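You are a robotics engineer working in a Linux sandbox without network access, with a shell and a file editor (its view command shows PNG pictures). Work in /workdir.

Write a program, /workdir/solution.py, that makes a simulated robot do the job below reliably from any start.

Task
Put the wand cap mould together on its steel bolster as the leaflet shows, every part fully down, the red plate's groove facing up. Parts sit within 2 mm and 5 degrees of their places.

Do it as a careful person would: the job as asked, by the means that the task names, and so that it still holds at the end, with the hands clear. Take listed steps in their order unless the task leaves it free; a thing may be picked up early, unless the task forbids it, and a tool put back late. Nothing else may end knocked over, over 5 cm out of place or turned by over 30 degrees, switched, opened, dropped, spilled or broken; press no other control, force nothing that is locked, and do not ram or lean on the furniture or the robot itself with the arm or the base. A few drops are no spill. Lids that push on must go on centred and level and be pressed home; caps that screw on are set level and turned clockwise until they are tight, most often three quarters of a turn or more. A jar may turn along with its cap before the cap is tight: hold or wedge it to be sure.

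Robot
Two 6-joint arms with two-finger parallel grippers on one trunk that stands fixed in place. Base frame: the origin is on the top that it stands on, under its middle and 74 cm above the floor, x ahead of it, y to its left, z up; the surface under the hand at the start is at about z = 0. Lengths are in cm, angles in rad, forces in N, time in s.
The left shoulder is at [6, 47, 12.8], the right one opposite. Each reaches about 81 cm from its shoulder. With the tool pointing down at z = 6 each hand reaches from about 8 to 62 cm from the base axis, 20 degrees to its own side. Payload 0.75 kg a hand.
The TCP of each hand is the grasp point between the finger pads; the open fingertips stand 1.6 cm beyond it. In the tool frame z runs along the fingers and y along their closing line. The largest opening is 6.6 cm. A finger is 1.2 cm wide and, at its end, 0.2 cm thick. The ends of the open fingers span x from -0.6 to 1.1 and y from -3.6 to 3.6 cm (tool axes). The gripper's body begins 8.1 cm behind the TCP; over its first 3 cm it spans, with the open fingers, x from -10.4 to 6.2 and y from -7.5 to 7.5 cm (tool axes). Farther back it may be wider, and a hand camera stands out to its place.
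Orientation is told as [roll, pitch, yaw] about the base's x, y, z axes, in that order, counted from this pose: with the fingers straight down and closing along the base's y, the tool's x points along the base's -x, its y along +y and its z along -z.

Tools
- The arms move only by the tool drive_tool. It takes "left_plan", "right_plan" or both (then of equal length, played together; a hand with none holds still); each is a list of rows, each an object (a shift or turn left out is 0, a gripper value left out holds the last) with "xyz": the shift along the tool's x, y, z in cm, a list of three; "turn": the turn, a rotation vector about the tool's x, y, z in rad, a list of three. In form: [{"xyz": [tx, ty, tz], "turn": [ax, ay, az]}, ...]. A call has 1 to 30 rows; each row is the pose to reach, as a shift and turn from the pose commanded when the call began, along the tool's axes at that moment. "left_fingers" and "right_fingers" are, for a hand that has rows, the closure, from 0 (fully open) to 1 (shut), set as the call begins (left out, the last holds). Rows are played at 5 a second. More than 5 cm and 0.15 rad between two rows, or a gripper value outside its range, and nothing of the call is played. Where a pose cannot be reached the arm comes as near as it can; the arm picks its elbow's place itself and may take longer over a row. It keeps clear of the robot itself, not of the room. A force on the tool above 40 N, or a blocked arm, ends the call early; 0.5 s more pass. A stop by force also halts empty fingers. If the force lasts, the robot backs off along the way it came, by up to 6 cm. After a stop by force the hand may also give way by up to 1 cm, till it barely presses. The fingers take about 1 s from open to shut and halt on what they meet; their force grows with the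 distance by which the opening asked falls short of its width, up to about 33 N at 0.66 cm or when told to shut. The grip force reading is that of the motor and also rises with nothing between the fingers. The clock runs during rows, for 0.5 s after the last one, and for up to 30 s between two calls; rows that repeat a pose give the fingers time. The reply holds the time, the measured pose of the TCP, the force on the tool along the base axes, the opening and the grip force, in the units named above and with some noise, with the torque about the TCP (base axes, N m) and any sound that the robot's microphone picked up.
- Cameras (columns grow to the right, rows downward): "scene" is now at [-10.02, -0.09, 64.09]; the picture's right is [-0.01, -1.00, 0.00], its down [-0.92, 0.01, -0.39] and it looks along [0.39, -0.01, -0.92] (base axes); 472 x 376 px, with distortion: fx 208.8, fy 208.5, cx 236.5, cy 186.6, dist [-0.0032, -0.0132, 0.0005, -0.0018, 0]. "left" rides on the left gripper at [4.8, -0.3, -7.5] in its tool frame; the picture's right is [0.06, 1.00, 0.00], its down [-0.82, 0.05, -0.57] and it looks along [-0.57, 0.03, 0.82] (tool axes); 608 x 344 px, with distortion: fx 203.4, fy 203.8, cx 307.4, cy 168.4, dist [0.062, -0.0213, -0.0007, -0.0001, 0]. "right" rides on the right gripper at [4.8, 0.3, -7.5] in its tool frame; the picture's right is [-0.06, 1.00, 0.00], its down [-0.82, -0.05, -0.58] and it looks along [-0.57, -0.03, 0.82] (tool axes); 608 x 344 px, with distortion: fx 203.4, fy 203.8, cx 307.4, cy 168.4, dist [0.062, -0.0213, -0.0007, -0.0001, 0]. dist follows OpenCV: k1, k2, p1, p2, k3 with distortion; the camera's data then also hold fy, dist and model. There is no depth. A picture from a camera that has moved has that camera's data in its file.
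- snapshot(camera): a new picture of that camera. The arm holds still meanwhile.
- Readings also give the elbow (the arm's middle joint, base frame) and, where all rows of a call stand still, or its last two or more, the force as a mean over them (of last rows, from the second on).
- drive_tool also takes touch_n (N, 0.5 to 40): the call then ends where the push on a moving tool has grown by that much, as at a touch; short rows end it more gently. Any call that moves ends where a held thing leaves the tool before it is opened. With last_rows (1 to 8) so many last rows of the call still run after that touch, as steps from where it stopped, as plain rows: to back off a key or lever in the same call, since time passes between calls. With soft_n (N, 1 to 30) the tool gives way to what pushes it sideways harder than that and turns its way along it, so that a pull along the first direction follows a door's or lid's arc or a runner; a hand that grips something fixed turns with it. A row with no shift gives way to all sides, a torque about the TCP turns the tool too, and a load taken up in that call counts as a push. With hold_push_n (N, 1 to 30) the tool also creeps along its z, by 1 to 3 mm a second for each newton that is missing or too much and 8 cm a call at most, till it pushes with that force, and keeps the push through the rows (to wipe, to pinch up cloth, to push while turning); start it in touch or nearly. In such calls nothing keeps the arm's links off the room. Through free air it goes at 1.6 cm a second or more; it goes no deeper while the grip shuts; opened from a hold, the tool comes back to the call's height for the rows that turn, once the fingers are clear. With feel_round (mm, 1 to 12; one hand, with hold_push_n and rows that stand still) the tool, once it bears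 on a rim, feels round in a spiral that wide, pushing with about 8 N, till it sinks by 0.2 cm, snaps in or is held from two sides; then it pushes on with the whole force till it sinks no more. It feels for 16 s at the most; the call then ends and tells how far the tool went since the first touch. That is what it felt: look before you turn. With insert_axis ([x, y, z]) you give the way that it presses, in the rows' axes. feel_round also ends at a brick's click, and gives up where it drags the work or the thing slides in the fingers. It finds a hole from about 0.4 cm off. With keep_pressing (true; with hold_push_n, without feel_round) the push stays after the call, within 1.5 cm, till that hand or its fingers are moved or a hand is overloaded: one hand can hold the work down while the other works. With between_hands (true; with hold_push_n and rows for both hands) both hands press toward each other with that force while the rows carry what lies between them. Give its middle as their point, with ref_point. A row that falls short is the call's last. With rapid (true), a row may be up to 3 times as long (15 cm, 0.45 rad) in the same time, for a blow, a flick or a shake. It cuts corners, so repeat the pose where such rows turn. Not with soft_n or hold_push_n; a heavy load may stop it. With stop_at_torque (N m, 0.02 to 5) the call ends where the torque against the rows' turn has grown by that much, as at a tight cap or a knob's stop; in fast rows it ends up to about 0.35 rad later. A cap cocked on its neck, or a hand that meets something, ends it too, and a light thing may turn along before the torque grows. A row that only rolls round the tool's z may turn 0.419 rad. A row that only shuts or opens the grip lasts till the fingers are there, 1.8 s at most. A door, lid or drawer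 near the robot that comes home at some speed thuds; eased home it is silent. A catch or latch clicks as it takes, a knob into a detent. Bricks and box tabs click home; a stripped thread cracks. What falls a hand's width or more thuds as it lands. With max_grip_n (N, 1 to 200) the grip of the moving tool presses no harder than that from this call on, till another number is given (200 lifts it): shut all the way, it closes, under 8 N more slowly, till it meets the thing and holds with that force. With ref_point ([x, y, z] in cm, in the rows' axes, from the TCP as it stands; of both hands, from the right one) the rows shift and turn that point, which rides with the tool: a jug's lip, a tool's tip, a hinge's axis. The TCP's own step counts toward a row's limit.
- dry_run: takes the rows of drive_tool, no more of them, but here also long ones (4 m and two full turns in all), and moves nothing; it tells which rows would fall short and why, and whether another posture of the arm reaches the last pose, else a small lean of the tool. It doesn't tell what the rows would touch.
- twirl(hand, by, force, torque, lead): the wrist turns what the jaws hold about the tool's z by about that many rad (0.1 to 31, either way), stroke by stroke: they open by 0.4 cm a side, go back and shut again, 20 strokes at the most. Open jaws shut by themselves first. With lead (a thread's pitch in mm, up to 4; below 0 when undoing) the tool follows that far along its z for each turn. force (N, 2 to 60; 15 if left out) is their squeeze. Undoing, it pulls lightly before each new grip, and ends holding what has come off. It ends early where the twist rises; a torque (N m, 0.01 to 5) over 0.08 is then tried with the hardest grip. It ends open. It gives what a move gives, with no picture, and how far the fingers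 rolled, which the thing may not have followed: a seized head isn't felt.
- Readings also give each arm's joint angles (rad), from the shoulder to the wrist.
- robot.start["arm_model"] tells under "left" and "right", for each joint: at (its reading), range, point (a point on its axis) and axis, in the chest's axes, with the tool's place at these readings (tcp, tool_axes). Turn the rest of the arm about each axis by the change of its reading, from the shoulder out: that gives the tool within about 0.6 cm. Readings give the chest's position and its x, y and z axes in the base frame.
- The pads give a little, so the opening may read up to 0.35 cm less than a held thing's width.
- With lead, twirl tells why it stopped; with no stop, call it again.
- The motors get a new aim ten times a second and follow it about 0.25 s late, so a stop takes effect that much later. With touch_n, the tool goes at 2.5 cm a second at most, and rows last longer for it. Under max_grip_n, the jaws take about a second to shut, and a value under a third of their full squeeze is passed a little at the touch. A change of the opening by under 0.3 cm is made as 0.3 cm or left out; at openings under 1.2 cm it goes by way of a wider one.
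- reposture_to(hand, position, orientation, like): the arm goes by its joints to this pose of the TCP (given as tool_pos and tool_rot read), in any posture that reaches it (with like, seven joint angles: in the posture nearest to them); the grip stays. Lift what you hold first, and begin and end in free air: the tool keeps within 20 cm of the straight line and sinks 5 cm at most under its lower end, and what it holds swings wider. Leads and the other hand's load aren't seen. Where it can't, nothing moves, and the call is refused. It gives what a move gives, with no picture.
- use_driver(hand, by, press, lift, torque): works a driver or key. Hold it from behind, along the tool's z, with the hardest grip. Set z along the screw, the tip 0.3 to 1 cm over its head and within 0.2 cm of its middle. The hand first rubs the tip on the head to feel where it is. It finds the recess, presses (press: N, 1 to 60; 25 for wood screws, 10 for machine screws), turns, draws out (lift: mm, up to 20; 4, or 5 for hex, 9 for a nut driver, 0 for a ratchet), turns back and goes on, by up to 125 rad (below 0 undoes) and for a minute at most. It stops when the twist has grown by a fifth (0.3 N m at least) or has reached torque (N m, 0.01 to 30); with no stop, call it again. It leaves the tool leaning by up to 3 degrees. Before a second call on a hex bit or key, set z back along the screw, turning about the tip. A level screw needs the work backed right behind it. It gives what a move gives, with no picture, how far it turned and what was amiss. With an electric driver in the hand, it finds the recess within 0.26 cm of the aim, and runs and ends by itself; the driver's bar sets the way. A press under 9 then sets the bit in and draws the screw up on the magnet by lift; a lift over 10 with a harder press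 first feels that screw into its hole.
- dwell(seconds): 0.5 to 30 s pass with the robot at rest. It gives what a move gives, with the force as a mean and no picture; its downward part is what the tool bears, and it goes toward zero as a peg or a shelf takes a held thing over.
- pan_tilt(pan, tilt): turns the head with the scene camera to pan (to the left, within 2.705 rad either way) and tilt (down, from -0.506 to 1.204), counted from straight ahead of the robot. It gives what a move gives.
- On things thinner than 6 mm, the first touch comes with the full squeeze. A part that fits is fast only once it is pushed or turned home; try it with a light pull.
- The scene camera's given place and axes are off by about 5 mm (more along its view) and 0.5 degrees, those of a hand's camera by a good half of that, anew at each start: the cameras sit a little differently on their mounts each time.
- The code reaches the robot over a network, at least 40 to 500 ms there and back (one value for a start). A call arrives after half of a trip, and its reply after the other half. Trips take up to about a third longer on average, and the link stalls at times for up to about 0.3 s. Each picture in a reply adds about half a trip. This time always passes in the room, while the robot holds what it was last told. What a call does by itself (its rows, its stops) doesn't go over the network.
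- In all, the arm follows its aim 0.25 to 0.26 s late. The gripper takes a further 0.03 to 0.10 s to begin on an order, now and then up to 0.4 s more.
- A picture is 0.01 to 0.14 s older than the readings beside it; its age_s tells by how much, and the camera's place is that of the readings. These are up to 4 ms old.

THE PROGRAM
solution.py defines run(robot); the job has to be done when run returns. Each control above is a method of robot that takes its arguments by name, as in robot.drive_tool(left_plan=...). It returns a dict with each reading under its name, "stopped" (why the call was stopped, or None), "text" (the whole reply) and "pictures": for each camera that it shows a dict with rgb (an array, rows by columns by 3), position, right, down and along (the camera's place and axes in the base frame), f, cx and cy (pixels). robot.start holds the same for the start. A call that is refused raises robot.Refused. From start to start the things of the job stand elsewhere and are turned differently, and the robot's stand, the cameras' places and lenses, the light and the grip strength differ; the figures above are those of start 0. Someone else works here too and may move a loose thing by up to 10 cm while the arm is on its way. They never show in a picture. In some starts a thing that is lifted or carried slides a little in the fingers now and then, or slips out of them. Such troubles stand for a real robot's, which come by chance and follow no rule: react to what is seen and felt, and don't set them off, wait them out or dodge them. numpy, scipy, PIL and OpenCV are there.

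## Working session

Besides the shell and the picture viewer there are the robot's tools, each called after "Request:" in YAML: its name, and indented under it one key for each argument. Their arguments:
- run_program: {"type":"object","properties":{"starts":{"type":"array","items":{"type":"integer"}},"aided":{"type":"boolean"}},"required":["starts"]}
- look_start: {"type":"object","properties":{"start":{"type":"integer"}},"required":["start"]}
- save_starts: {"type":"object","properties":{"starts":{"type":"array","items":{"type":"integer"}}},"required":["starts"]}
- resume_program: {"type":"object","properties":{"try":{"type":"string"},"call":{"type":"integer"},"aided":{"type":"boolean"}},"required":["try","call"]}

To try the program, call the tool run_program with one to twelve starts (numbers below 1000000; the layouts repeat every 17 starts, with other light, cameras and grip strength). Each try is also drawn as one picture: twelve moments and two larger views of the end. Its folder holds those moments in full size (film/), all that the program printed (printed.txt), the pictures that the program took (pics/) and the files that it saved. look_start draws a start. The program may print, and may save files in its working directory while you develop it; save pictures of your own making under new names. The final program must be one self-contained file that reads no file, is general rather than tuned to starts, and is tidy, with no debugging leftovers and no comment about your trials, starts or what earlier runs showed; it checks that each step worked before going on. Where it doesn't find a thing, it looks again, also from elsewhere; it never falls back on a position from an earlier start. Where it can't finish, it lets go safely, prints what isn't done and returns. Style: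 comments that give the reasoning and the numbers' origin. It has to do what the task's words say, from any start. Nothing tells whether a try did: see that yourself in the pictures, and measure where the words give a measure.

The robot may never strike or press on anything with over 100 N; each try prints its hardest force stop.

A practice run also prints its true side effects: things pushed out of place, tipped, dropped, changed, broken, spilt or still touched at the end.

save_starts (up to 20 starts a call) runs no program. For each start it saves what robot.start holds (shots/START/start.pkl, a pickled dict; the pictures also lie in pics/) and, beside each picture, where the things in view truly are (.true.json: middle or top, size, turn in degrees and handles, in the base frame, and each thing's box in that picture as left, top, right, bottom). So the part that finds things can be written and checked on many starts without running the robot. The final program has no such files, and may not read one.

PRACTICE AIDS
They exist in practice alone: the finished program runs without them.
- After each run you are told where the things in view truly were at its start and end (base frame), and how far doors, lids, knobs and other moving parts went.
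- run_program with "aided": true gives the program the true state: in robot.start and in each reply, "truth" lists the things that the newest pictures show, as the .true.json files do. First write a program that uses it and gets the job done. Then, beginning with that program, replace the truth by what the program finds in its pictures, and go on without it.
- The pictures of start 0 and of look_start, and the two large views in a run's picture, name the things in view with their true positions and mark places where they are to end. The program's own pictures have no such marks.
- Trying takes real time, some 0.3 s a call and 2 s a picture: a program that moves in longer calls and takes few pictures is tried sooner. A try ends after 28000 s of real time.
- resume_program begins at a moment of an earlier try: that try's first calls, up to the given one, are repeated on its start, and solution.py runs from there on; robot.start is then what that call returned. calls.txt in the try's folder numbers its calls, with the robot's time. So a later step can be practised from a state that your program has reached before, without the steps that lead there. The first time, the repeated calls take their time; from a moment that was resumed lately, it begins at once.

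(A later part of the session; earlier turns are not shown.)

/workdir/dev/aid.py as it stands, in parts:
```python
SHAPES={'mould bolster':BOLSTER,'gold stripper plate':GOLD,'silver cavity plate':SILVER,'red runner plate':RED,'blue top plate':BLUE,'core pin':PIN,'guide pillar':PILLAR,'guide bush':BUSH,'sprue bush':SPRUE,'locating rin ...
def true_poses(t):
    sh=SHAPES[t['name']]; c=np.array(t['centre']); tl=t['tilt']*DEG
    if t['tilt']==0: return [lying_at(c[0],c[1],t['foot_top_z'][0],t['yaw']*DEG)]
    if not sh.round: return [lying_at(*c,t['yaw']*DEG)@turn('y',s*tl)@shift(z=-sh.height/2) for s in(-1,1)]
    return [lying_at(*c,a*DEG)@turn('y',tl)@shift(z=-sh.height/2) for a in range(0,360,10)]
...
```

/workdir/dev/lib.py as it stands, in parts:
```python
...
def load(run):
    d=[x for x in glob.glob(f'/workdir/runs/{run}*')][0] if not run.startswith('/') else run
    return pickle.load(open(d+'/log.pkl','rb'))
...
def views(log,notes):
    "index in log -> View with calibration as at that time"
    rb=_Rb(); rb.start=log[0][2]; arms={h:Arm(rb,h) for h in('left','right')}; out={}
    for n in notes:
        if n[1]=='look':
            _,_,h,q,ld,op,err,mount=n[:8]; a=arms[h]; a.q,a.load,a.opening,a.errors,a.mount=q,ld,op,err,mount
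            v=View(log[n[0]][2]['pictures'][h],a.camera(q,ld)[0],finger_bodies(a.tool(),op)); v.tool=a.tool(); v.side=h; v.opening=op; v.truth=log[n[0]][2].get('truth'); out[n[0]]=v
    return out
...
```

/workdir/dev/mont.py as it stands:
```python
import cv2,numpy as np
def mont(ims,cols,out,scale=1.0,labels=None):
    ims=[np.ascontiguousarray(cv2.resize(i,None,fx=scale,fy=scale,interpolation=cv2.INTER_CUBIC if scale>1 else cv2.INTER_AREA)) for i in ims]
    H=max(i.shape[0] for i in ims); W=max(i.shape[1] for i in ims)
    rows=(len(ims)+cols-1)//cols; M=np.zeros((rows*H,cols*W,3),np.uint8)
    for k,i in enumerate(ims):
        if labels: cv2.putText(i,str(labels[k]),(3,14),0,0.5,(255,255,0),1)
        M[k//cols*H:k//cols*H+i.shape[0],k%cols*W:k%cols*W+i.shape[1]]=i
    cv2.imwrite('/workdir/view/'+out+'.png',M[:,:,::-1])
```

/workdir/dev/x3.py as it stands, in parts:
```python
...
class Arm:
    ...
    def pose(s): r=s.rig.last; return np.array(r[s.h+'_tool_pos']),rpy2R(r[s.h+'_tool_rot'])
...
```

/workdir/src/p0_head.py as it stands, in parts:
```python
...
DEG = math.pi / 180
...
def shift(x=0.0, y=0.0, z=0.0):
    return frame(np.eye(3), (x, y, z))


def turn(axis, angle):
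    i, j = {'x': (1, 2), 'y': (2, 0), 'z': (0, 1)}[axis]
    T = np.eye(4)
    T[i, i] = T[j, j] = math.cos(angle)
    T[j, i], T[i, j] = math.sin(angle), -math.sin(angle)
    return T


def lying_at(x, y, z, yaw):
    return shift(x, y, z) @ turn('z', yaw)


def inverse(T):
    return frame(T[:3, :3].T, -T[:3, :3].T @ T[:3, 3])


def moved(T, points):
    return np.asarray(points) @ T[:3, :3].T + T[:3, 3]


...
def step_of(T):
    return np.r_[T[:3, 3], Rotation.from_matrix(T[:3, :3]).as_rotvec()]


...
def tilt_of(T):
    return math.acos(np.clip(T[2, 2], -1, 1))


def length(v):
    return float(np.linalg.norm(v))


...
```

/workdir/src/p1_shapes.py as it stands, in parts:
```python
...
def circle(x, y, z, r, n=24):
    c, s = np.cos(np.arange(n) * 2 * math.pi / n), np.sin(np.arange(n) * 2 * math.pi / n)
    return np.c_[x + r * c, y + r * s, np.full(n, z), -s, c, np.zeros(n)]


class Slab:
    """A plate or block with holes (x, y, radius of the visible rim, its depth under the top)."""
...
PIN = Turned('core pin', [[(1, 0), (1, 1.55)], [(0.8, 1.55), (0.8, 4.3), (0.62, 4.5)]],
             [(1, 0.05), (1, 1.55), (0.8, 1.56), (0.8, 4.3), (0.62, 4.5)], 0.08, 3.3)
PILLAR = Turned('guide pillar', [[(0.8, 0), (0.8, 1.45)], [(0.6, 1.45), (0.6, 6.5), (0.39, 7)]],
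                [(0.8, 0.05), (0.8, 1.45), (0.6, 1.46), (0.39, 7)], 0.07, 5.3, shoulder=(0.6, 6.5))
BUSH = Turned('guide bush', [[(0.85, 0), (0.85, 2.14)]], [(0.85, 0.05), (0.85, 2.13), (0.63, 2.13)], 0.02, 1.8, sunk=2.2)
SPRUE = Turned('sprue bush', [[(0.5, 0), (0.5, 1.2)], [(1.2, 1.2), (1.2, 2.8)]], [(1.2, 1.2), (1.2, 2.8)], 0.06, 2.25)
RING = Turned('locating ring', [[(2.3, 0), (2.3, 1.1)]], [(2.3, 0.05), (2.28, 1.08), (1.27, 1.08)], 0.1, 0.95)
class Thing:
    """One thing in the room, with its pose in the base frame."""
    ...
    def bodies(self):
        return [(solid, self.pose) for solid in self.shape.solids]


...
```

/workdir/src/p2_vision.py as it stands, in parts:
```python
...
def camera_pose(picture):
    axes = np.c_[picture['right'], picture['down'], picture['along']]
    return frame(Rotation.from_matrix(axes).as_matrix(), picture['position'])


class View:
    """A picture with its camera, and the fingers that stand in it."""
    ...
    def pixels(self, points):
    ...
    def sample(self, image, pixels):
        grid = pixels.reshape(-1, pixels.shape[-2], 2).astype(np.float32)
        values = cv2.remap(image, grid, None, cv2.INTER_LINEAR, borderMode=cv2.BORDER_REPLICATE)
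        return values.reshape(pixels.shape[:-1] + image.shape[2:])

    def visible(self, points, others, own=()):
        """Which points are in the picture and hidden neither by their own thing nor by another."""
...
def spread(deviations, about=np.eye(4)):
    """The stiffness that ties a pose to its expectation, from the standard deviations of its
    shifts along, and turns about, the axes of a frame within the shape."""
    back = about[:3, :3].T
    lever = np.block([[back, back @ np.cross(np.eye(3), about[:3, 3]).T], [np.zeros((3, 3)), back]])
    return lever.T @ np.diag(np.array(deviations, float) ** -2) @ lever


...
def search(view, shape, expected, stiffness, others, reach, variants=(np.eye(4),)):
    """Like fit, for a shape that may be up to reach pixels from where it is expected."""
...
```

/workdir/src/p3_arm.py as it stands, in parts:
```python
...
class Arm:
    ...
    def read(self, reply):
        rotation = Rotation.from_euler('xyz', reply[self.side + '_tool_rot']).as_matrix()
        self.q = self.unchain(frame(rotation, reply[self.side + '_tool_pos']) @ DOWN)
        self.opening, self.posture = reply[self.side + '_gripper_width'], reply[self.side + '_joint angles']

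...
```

Request:
run_program:
  starts: [22,24,26,28,29,30]
  aided: true

```text
start 22: the program ran to its end; ended at 208 s after 117 calls; force stops 0; side effects: none; picture: runs/016_start22/film.png
truly, at the start (base frame, cm): mould bolster middle [29.6, 1.7, 1.2], turned -82.0 degrees; gold stripper plate middle [34.8, 35.9, 2.1], turned 0.0 degrees; silver cavity plate middle [34.8, 18.9, 2.7], turned 0.0 degrees; red runner plate middle [34.8, 44.4, 2.1], turned 0.0 degrees; blue top plate middle [34.8, 27.4, 2.3], turned 0.0 degrees; core pin middle [27.2, -44.0, 2.3], turned 105.0 degrees; core pin middle [41.8, -25.2, 2.3], turned 163.0 degrees; core pin middle [18.4, -21.8, 2.3], turned -147.0 degrees; core pin middle [13.6, -25.0, 2.3], turned -39.0 degrees; guide pillar middle [36.8, -14.5, 4.1], turned -90.0 degrees; guide bush middle [36.8, -24.9, 1.7], turned -90.0 degrees; guide pillar middle [36.8, -19.7, 4.1], turned -90.0 degrees; guide bush middle [42.9, -9.7, 1.1], turned 170.0 degrees; sprue bush middle [14.2, -36.5, 1.4], turned -165.0 degrees; locating ring middle [42.4, -16.4, 1.3], turned 1.0 degrees; core rack middle [33.8, -25.3, 0.7], turned -90.0 degrees
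truly, at the end (base frame, cm): mould bolster middle [29.6, 1.7, 1.2], turned -82.0 degrees; gold stripper plate middle [34.8, 35.9, 2.1], turned 0.0 degrees; silver cavity plate middle [34.8, 18.9, 2.7], turned 0.0 degrees; red runner plate middle [34.8, 44.4, 2.1], turned 0.0 degrees; blue top plate middle [34.8, 27.4, 2.3], turned 0.0 degrees; core pin middle [27.2, -44.0, 2.3], turned 105.0 degrees; core pin middle [41.8, -25.2, 2.3], turned 163.0 degrees; core pin middle [18.4, -21.8, 2.3], turned -147.0 degrees; core pin middle [13.6, -25.0, 2.3], turned -39.0 degrees; guide pillar middle [36.8, -14.5, 4.1], turned -90.0 degrees; guide bush middle [36.8, -24.9, 1.7], turned -90.0 degrees; guide pillar middle [36.8, -19.7, 4.1], turned -90.0 degrees; guide bush middle [42.9, -9.7, 1.1], turned 170.0 degrees; sprue bush middle [14.2, -36.5, 1.4], turned -165.0 degrees; locating ring middle [42.4, -16.4, 1.3], turned 1.0 degrees; black air hose middle [49.3, -34.5, 0.4]
views 78
real 131 s, cpu 13 s

start 24: the program ran to its end; ended at 282 s after 125 calls; force stops 0; side effects: none; picture: runs/016_start24/film.png
truly, at the start (base frame, cm): mould bolster middle [32.7, -3.3, 1.2], turned -89.0 degrees; gold stripper plate middle [34.8, 31.0, 2.1], turned 0.0 degrees; silver cavity plate middle [34.8, 14.0, 2.7], turned 0.0 degrees; red runner plate middle [34.8, 39.5, 2.1], turned 0.0 degrees; blue top plate middle [34.8, 22.5, 2.3], turned 0.0 degrees; core pin middle [24.7, -0.5, 2.3], turned -87.0 degrees; core pin middle [41.9, 0.1, 2.3], turned 173.0 degrees; core pin middle [30.0, -29.9, 2.9], turned -90.0 degrees; core pin middle [14.1, -25.5, 2.3], turned -30.0 degrees; guide pillar middle [36.6, -19.4, 4.1], turned -90.0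 degrees; guide bush middle [36.6, -29.8, 1.7], turned -90.0 degrees; guide pillar middle [36.6, -24.6, 4.1], turned -90.0 degrees; guide bush middle [21.7, -46.2, 1.1], turned 178.0 degrees; sprue bush middle [13.6, -33.7, 1.4], turned 117.0 degrees; locating ring middle [45.4, -34.7, 0.9], turned 60.0 degrees; core rack middle [33.6, -30.2, 0.7], turned -90.0 degrees
truly, at the end (base frame, cm): mould bolster middle [32.7, -3.3, 1.2], turned -89.0 degrees; gold stripper plate middle [34.8, 31.0, 2.1], turned 0.0 degrees; silver cavity plate middle [34.8, 14.0, 2.7], turned 0.0 degrees; red runner plate middle [34.8, 39.5, 2.1], turned 0.0 degrees; blue top plate middle [34.8, 22.5, 2.3], turned 0.0 degrees; core pin middle [24.7, -0.5, 2.3], turned -87.0 degrees; core pin middle [41.9, 0.1, 2.3], turned 173.0 degrees; core pin middle [30.0, -29.9, 2.9], turned -90.0 degrees; core pin middle [14.1, -25.5, 2.3], turned -30.0 degrees; guide pillar middle [36.6, -19.4, 4.1], turned -90.0 degrees; guide bush middle [36.6, -29.8, 1.7], turned -90.0 degrees; guide pillar middle [36.6, -24.6, 4.1], turned -90.0 degrees; guide bush middle [21.7, -46.2, 1.1], turned 178.0 degrees; sprue bush middle [13.6, -33.7, 1.4], turned 117.0 degrees; locating ring middle [45.4, -34.7, 0.9], turned 60.0 degrees; black air hose middle [49.3, -39.5, 0.4]
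views 74
real 164 s, cpu 12 s

start 26: the program ran to its end; ended at 235 s after 129 calls; force stops 0; side effects: none; picture: runs/016_start26/film.png
truly, at the start (base frame, cm): mould bolster middle [25.8, 1.6, 1.2], turned -84.0 degrees; gold stripper plate middle [29.8, 36.0, 2.1], turned 0.0 degrees; silver cavity plate middle [36.8, 9.3, 2.0], turned 95.0 degrees; red runner plate middle [29.8, 44.5, 2.1], turned 0.0 degrees; blue top plate middle [29.8, 27.5, 2.3], turned 0.0 degrees; core pin middle [47.7, -24.3, 2.3], turned 153.0 degrees; core pin middle [41.0, -20.4, 2.3], turned 170.0 degrees; core pin middle [10.6, -23.8, 2.3], turned -70.0 degrees; core pin middle [20.2, -22.0, 2.3], turned 116.0 degrees; guide pillar middle [31.8, -14.5, 4.1], turned -90.0 degrees; guide bush middle [31.8, -24.9, 1.7], turned -90.0 degrees; guide pillar middle [31.8, -19.7, 4.1], turned -90.0 degrees; guide bush middle [25.8, -43.8, 1.1], turned -21.0 degrees; sprue bush middle [14.5, -32.4, 1.4], turned -44.0 degrees; locating ring middle [35.3, -40.2, 1.5], turned 158.0 degrees; core rack middle [28.8, -25.3, 0.7], turned -90.0 degrees
truly, at the end (base frame, cm): mould bolster middle [25.8, 1.6, 1.2], turned -84.0 degrees; gold stripper plate middle [29.8, 36.0, 2.1], turned 0.0 degrees; silver cavity plate middle [36.8, 9.3, 2.0], turned 95.0 degrees; red runner plate middle [29.8, 44.5, 2.1], turned 0.0 degrees; blue top plate middle [29.8, 27.5, 2.3], turned 0.0 degrees; core pin middle [47.7, -24.3, 2.3], turned 153.0 degrees; core pin middle [41.0, -20.4, 2.3], turned 170.0 degrees; core pin middle [10.6, -23.8, 2.3], turned -70.0 degrees; core pin middle [20.2, -22.0, 2.3], turned 116.0 degrees; guide pillar middle [31.8, -14.5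, 4.1], turned -90.0 degrees; guide bush middle [31.8, -24.9, 1.7], turned -90.0 degrees; guide pillar middle [31.8, -19.7, 4.1], turned -90.0 degrees; guide bush middle [25.8, -43.8, 1.1], turned -21.0 degrees; sprue bush middle [14.5, -32.4, 1.4], turned -44.0 degrees; locating ring middle [35.3, -40.2, 1.5], turned 158.0 degrees; black hose plug middle [42.1, -45.7, 0.7], turned 0.0 degrees
views 51
real 144 s, cpu 10 s

start 28: the program ran to its end; ended at 248 s after 135 calls; force stops 0; side effects: none; picture: runs/016_start28/film.png
truly, at the start (base frame, cm): mould bolster middle [29.4, -7.9, 1.2], turned -86.0 degrees; gold stripper plate middle [34.8, 26.0, 2.1], turned 0.0 degrees; silver cavity plate middle [34.8, 9.0, 2.7], turned 0.0 degrees; red runner plate middle [34.8, 34.5, 2.1], turned 0.0 degrees; blue top plate middle [34.8, 17.5, 2.3], turned 0.0 degrees; core pin middle [31.0, -53.9, 2.3], turned -179.0 degrees; core pin middle [45.7, -33.6, 0.9], turned 93.0 degrees; core pin middle [16.6, -33.0, 2.3], turned -73.0 degrees; core pin middle [20.9, -41.0, 2.3], turned -66.0 degrees; guide pillar middle [36.6, -23.1, 4.1], turned -90.0 degrees; guide bush middle [36.6, -33.5, 1.7], turned -90.0 degrees; guide pillar middle [36.6, -28.3, 4.1], turned -90.0 degrees; guide bush middle [14.3, -11.4, 1.1], turned 108.0 degrees; sprue bush middle [22.2, -32.9, 1.4], turned 7.0 degrees; locating ring middle [40.7, -44.4, 1.7], turned -112.0 degrees; core rack middle [33.6, -34.0, 0.7], turned -90.0 degrees
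truly, at the end (base frame, cm): mould bolster middle [29.4, -7.9, 1.2], turned -86.0 degrees; gold stripper plate middle [34.8, 26.0, 2.1], turned 0.0 degrees; silver cavity plate middle [34.8, 9.0, 2.7], turned 0.0 degrees; red runner plate middle [34.8, 34.5, 2.1], turned 0.0 degrees; blue top plate middle [34.8, 17.5, 2.3], turned 0.0 degrees; core pin middle [31.0, -53.9, 2.3], turned -179.0 degrees; core pin middle [45.7, -33.6, 0.9], turned 93.0 degrees; core pin middle [16.6, -33.0, 2.3], turned -73.0 degrees; core pin middle [20.9, -41.0, 2.3], turned -66.0 degrees; guide pillar middle [36.6, -23.1, 4.1], turned -90.0 degrees; guide bush middle [36.6, -33.5, 1.7], turned -90.0 degrees; guide pillar middle [36.6, -28.3, 4.1], turned -90.0 degrees; guide bush middle [14.3, -11.4, 1.1], turned 108.0 degrees; sprue bush middle [22.2, -32.9, 1.4], turned 7.0 degrees; locating ring middle [40.7, -44.4, 1.7], turned -112.0 degrees; black air hose middle [49.3, -44.5, 0.4]
views 68
real 151 s, cpu 13 s

start 29: the program ran to its end; ended at 276 s after 138 calls; force stops 0; side effects: none; picture: runs/016_start29/film.png
truly, at the start (base frame, cm): mould bolster middle [29.9, -3.2, 1.2], turned -90.0 degrees; gold stripper plate middle [34.8, 31.0, 2.1], turned 0.0 degrees; silver cavity plate middle [21.8, 14.1, 2.0], turned 7.0 degrees; red runner plate middle [34.8, 39.5, 2.1], turned 0.0 degrees; blue top plate middle [34.8, 22.5, 2.3], turned 0.0 degrees; core pin middle [44.7, -45.3, 0.9], turned 93.0 degrees; core pin middle [16.6, 0.4, 2.3], turned 28.0 degrees; core pin middle [16.0, -28.2, 2.3], turned 50.0 degrees; core pin middle [22.8, -29.0, 2.3], turned -117.0 degrees; guide pillar middle [36.8, -19.5, 4.1], turned -90.0 degrees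; guide bush middle [36.8, -29.9, 1.7], turned -90.0 degrees; guide pillar middle [36.8, -24.7, 4.1], turned -90.0 degrees; guide bush middle [41.9, -10.8, 1.1], turned 3.0 degrees; sprue bush middle [16.7, -34.0, 1.4], turned 52.0 degrees; locating ring middle [33.0, -47.4, 0.6], turned 176.0 degrees; plate board middle [34.8, 26.7, 0.8], turned -90.0 degrees
truly, at the end (base frame, cm): mould bolster middle [29.9, -3.2, 1.2], turned -90.0 degrees; gold stripper plate middle [34.8, 31.0, 2.1], turned 0.0 degrees; silver cavity plate middle [21.8, 14.1, 2.0], turned 7.0 degrees; red runner plate middle [34.8, 39.5, 2.1], turned 0.0 degrees; blue top plate middle [34.8, 22.5, 2.3], turned 0.0 degrees; core pin middle [44.7, -45.3, 0.9], turned 93.0 degrees; core pin middle [16.6, 0.4, 2.3], turned 28.0 degrees; core pin middle [16.0, -28.2, 2.3], turned 50.0 degrees; core pin middle [22.8, -29.0, 2.3], turned -117.0 degrees; guide pillar middle [36.8, -19.5, 4.1], turned -90.0 degrees; guide bush middle [36.8, -29.9, 1.7], turned -90.0 degrees; guide pillar middle [36.8, -24.7, 4.1], turned -90.0 degrees; guide bush middle [41.9, -10.8, 1.1], turned 3.0 degrees; sprue bush middle [16.7, -34.0, 1.4], turned 52.0 degrees; locating ring middle [33.0, -47.4, 0.6], turned 176.0 degrees; black hose plug middle [47.2, -50.7, 0.7], turned -1.0 degrees
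views 65
real 165 s, cpu 11 s

start 30: the program ran to its end; ended at 211 s after 124 calls; force stops 0; side effects: none; picture: runs/016_start30/film.png
truly, at the start (base frame, cm): mould bolster middle [23.0, 7.9, 1.2], turned -85.0 degrees; gold stripper plate middle [25.3, 41.2, 2.1], turned -3.0 degrees; silver cavity plate middle [24.5, 24.3, 2.7], turned -3.0 degrees; red runner plate middle [25.7, 49.7, 2.1], turned -3.0 degrees; blue top plate middle [24.9, 32.7, 2.3], turned -3.0 degrees; core pin middle [31.3, 8.6, 2.3], turned 49.0 degrees; core pin middle [10.8, 16.2, 2.3], turned -87.0 degrees; core pin middle [6.8, -28.1, 2.3], turned -82.0 degrees; core pin middle [1.6, -19.9, 2.3], turned 9.0 degrees; guide pillar middle [26.8, -9.5, 4.1], turned -90.0 degrees; guide bush middle [26.8, -19.9, 1.7], turned -90.0 degrees; guide pillar middle [26.8, -14.7, 4.1], turned -90.0 degrees; guide bush middle [18.5, -38.7, 1.1], turned 133.0 degrees; sprue bush middle [13.0, -20.0, 1.4], turned 37.0 degrees; locating ring middle [22.7, -25.9, 2.0], turned 113.0 degrees; mould leaflet middle [48.2, 7.3, 13.3], turned -85.0 degrees
truly, at the end (base frame, cm): mould bolster middle [23.0, 7.9, 1.2], turned -85.0 degrees; gold stripper plate middle [25.3, 41.2, 2.1], turned -3.0 degrees; silver cavity plate middle [24.5, 24.3, 2.7], turned -3.0 degrees; red runner plate middle [25.7, 49.7, 2.1], turned -3.0 degrees; blue top plate middle [24.9, 32.7, 2.3], turned -3.0 degrees; core pin middle [31.3, 8.6, 2.3], turned 49.0 degrees; core pin middle [10.8, 16.2, 2.3], turned -87.0 degrees; core pin middle [6.8, -28.1, 2.3], turned -82.0 degrees; core pin middle [1.6, -19.9, 2.3], turned 9.0 degrees; guide pillar middle [26.8, -9.5, 4.1], turned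 -90.0 degrees; guide bush middle [26.8, -19.9, 1.7], turned -90.0 degrees; guide pillar middle [26.8, -14.7, 4.1], turned -90.0 degrees; guide bush middle [18.5, -38.7, 1.1], turned 133.0 degrees; sprue bush middle [13.0, -20.0, 1.4], turned 37.0 degrees; locating ring middle [22.7, -25.9, 2.0], turned 113.0 degrees; mould leaflet middle [48.2, 7.3, 13.3], turned -85.0 degrees
views 67
real 137 s, cpu 11 s
```

```bash
cd /workdir && cat >> dev/lib.py <<'E'
def scene_of(log,notes):
    i=[n[0] for n in notes if n[1]=='scene'][0]; p=log[i][2]['pictures']['scene']; return View(p,camera_pose(p))
def truth_of(log,upto=10**9):
    tr={}
    for k,a,r in log[:upto]:
        for t in r.get('truth') or (): tr.setdefault((t['name'],tuple(t['centre'])),t)
    return list(tr.values())
E
cat > /tmp/a.py <<'E'
exec(open('/workdir/dev/lib.py').read())
ims=[];lab=[]
for run in ['016_start22','016_start24','016_start26','016_start28','016_start29','016_start30','013_start0','015_start1']:
    log,notes=load(run); v=scene_of(log,notes)
    X,Y=np.meshgrid(np.arange(80,-10,-0.3),np.arange(66,-66,-0.3),indexing='ij')
    ims.append(v.sample(v.rgb,v.pixels(np.dstack([X,Y,0*X+1.5])))); lab.append(run)
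    if run<'016_start25' and run>'016':
        for i,(k,a,r) in enumerate(log[:8]):
            if k=='reposture_to': h=a['hand']; print(h,np.round(a['position'],2),np.round(a['orientation'],3),'before',log[0][2][h+'_tool_pos'],log[0][2][h+'_tool_rot'],'after',r[h+'_tool_pos'],r[h+'_tool_rot'],r['time_s'],r['stopped'])
        print([ (n[6].round(0),((n[5]-n[4])*1000).round(0)) [1] for n in notes if n[1]=='follow'][:12])
    print([(t['centre'],t['yaw']) for t in truth_of(log) if t['name']=='mould leaflet'])
mont(ims,4,'a',1,lab)
E
python /tmp/a.py
```

```text
right [ 32.27 -14.56  22.61] [ 0.006 -0.007  0.002] before [32.38, -14.42, 21.81] [-0.009, 0.005, 0.002] after [32.36, -14.4, 21.81] [-0.009, 0.005, 0.002] 0.9 None
left [32.3  14.49 22.57] [-0.005 -0.005 -0.001] before [32.41, 14.35, 21.76] [0.01, 0.007, -0.001] after [32.38, 14.32, 21.69] [0.011, 0.007, -0.002] 8.7 None
[array([-5., -3., 12.,  2., -1., -9.]), array([ 6.,  3.,  7.,  2., -3.,  5.]), array([-1.,  2.,  1.,  0.,  2.,  0.]), array([-5., -0.,  3., -1.,  3., -4.]), array([ 1., -4.,  5., -3., -5., -1.]), array([ -5.,   3., -11.,   3.,   9.,  -8.]), array([ 0.,  3., -1.,  1., -2.,  3.]), array([-2., -0.,  2., -1., -3., -0.]), array([ 5., -5.,  6., -6.,  0.,  7.]), array([-0.,  0.,  2.,  5., -5., -4.]), array([ 1.,  0., -4.,  1.,  5.,  3.]), array([ 3.,  0.,  7., -6., -4.,  2.])]
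[([59.5, -1.3, 13.3], -81.0)]
right [ 35.34 -27.37  26.55] [ 0.001 -0.003  0.   ] before [35.51, -27.26, 26.02] [-0.007, 0.009, 0.0] after [35.51, -27.29, 26.02] [-0.009, 0.009, 0.0] 1.1 None
left [34.22  8.92 22.74] [-0.009 -0.007 -0.002] before [34.35, 8.75, 21.65] [0.009, 0.007, -0.002] after [34.36, 8.76, 21.57] [0.011, 0.009, -0.002] 8.2 None
[array([ 5.,  1.,  2.,  1.,  6., -1.]), array([ 4.,  1.,  6., -1.,  2.,  2.]), array([-4., -2.,  9.,  3., -5., -2.]), array([-2., -4.,  5., -1., -3.,  0.]), array([-1.,  1., -4., -5.,  4.,  0.]), array([ 4.,  4., -4.,  0.,  0., -1.]), array([ 2., -1., -2., -2.,  3.,  4.]), array([-1., -3.,  6.,  1., -2., -5.]), array([-10.,   1.,   2.,   6.,  -1., -14.]), array([ -2.,   1.,   9.,  -1., -15.,   1.]), array([-4.,  0., -5., -4., 10., -1.]), array([-1., -3.,  7.,  1.,  1., -2.])]
[([59.0, -2.7, 13.3], -83.0)]
[([55.6, 0.6, 13.3], -86.0)]
[([58.6, -5.1, 13.3], -89.0)]
[([57.2, -4.7, 13.3], -95.0)]
[([48.2, 7.3, 13.3], -85.0)]
[([57.3, 2.3, 13.3], -93.0)]
[([60.5, 2.3, 13.3], -91.0)]
```

View /workdir/view/a.png

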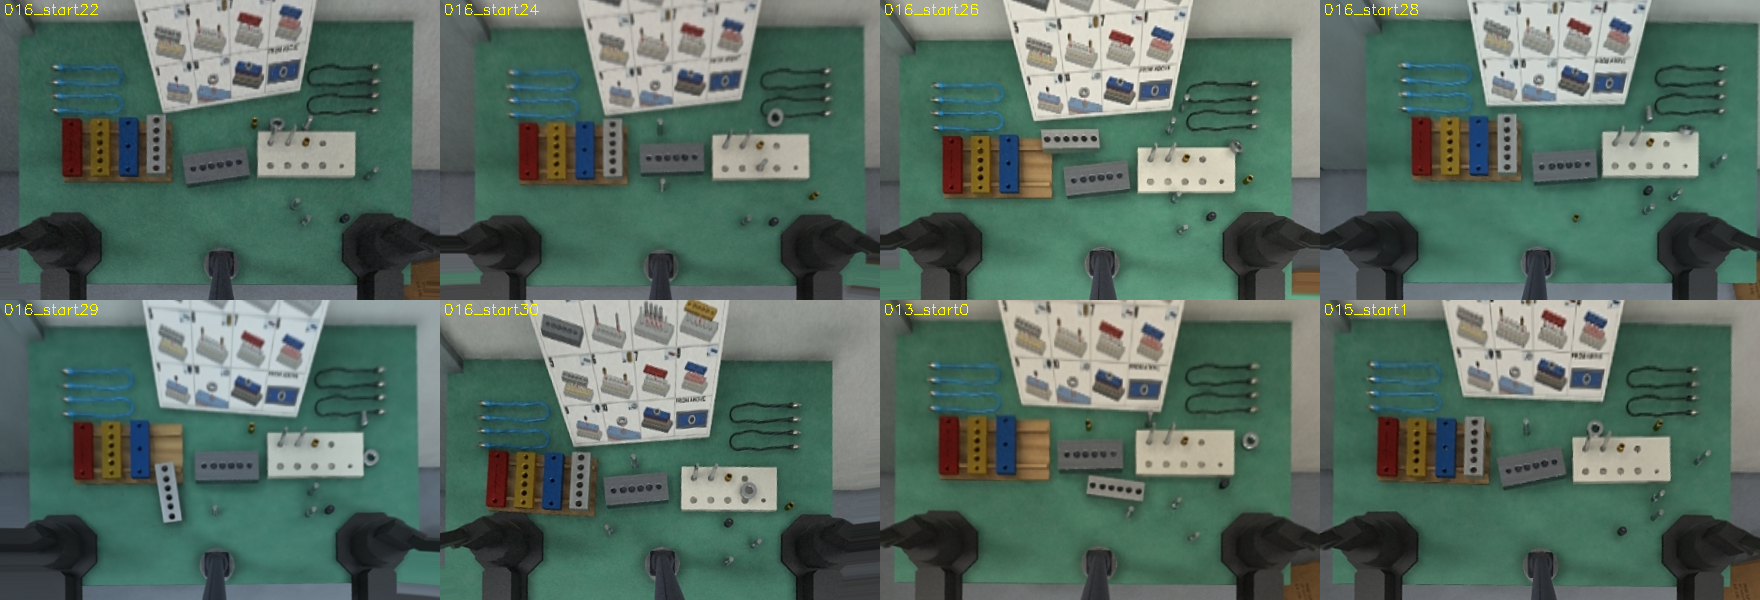

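```bash
cd /workdir && cat > /tmp/a.py <<'E'
exec(open('/workdir/dev/lib.py').read())
exec(open('/workdir/dev/aid.py').read().split('def aided_survey')[0])
import collections
R=collections.defaultdict(list); Hd=collections.defaultdict(list)
def tones(v):
    L=np.log(cv2.GaussianBlur(v.rgb.astype(np.float32),(0,0),0.6)+5); T=np.dstack([L.mean(2),L[...,0]-L[...,1],L[...,2]-L[...,1]])
    green=(T[...,1]<-0.25)&(T[...,2]<-0.05)&(T[...,2]>-0.45)&(T[...,0]>3.5)
    return T,np.median(T[green],axis=0)
for run in ['016_start22','016_start24','016_start26','016_start28','016_start29','016_start30','013_start0','015_start1']:
    log,notes=load(run); v=scene_of(log,notes); T,m=tones(v); R['mat'].append(m)
    g=[n[0] for n in notes if n[1]=='gauge'][0]
    V={k:w for k,w in views(log,notes).items() if 45<k<=g}
    tr=[t for t in truth_of(log,g) if t['name'] in SHAPES]; things=[Thing(SHAPES[t['name']],true_poses(t)[0]) for t in tr]
    for w,D in [(v,R)]+[(w,Hd) for w in V.values()]:
        T,m=tones(w)
        if D is Hd: D['mat'].append(m)
        for th in things:
            sh=th.shape
            if sh.round:
                if tilt_of(th.pose)>0.1: continue
                P=circle(0,0,sh.height,{PIN:.3,PILLAR:.2,BUSH:.74,SPRUE:.85,RING:1.75}[sh],16)[:,:3]
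            else: P=np.array([(x*sh.size[0],y*sh.size[1],sh.height) for x in np.linspace(-.42,.42,9) for y in(-.33,.33)])
            P=moved(th.pose,P); vis=w.visible(P,[b for t in things if t is not th for b in t.bodies()])
            if vis.sum()>8 and (D is R or length(P[0]-w.pose[:3,3])<30): D[sh.name].append(np.median(w.sample(T,w.pixels(P[vis])),axis=0)-m)
    t=[t for t in truth_of(log) if t['name']=='mould leaflet'][0]
    P0=lying_at(*t['centre'][:2],0,t['yaw']*DEG)@shift(y=-9.6); sheet=Slab('l',(42,29.7,0.3),[])
    f=search(v,sheet,P0@turn('x',63*DEG)@shift(y=14.85),spread([1,1,1,.1,.02,.02]),[],10,[turn('x',a*DEG) for a in(-4,0,4)])
    print(run,round(f.support,2),step_of(inverse(P0)@f.pose@shift(y=-14.85,z=.3))*[1,1,1,57.3,57.3,57.3])
for D in(R,Hd):
    for k,x in D.items(): x=np.array(x); print(k,len(x),np.median(x,0).round(2),np.percentile(x,3,axis=0).round(2),np.percentile(x,97,axis=0).round(2))
    print()
E
python /tmp/a.py
```

```text
016_start22 0.99 [ 0.56  -0.767  1.77  58.336  0.788  0.711]
016_start24 0.99 [-0.067 -1.346  1.202 57.063  0.698  0.076]
016_start26 1.0 [ 0.631 -0.452  1.378 57.836  0.865  0.776]
016_start28 0.86 [-0.604  0.351  0.711 59.681 -2.022 -0.647]
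016_start29 0.97 [-1.418 -1.015  1.138 56.688  0.504  0.663]
016_start30 1.0 [ 0.666  0.209 -0.31  59.238 -0.367 -0.726]
013_start0 0.88 [ 0.008 -0.513  1.964 57.843 -1.561 -0.415]
015_start1 0.9 [ 0.331 -0.614  1.585 59.128 -1.985 -1.198]
mat 8 [ 4.48 -0.48 -0.16] [ 4.44 -0.56 -0.22] [ 4.62 -0.45 -0.12]
bolster 8 [0.1  0.44 0.18] [0.07 0.44 0.18] [0.11 0.45 0.19]
gold plate 8 [-0.23  0.7  -0.8 ] [-0.45  0.69 -0.85] [-0.15  0.76 -0.62]
silver plate 8 [0.39 0.47 0.14] [-0.06  0.44  0.08] [0.4  0.5  0.15]
red plate 8 [-0.88  1.58 -0.  ] [-0.98  1.07 -0.04] [-0.55  1.72  0.02]
blue plate 8 [-0.45 -0.21  0.68] [-0.46 -0.29  0.49] [-0.39  0.06  0.71]
core pin 30 [0.14 0.3  0.11] [-0.1   0.02  0.  ] [0.33 0.4  0.14]
guide pillar 16 [0.06 0.24 0.05] [-0.08  0.   -0.01] [0.24 0.39 0.11]
guide bush 16 [-0.17  0.46 -0.29] [-0.64  0.09 -0.54] [0.64 0.66 0.07]
sprue bush 8 [-0.6   0.19  0.13] [-0.67  0.04  0.01] [-0.12  0.3   0.16]
rack 8 [0.7  0.49 0.09] [0.66 0.49 0.08] [0.7  0.51 0.09]
locating ring 4 [0.28 0.4  0.14] [0.04 0.1  0.05] [0.37 0.46 0.15]

mat 147 [ 4.78 -0.46 -0.17] [ 4.6  -0.51 -0.22] [ 4.91 -0.38 -0.1 ]
bolster 46 [0.09 0.41 0.18] [-0.02  0.39  0.17] [0.26 0.44 0.2 ]
guide bush 49 [-0.11  0.55 -0.37] [-0.53  0.04 -0.67] [0.62 0.69 0.08]
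guide pillar 82 [0.25 0.4  0.1 ] [-0.2  -0.06 -0.03] [0.86 0.46 0.2 ]
rack 24 [0.64 0.46 0.09] [0.44 0.44 0.07] [0.75 0.48 0.13]
silver plate 23 [0.35 0.43 0.14] [0.25 0.42 0.12] [0.73 0.46 0.18]
core pin 94 [0.33 0.41 0.14] [-0.05  0.02  0.  ] [0.82 0.45 0.19]
sprue bush 22 [-0.19  0.38  0.21] [-0.66  0.02  0.  ] [0.02 0.42 0.25]
gold plate 21 [-0.01  0.66 -0.89] [-0.18  0.64 -0.92] [ 0.31  0.68 -0.81]
red plate 16 [-0.49  1.68  0.06] [-0.83  1.58  0.  ] [0.05 1.73 0.09]
blue plate 21 [-0.38 -0.31  0.71] [-0.49 -0.35  0.68] [-0.06 -0.28  0.73]
locating ring 13 [0.3  0.43 0.16] [-0.1   0.02  0.01] [0.86 0.44 0.2 ]
```

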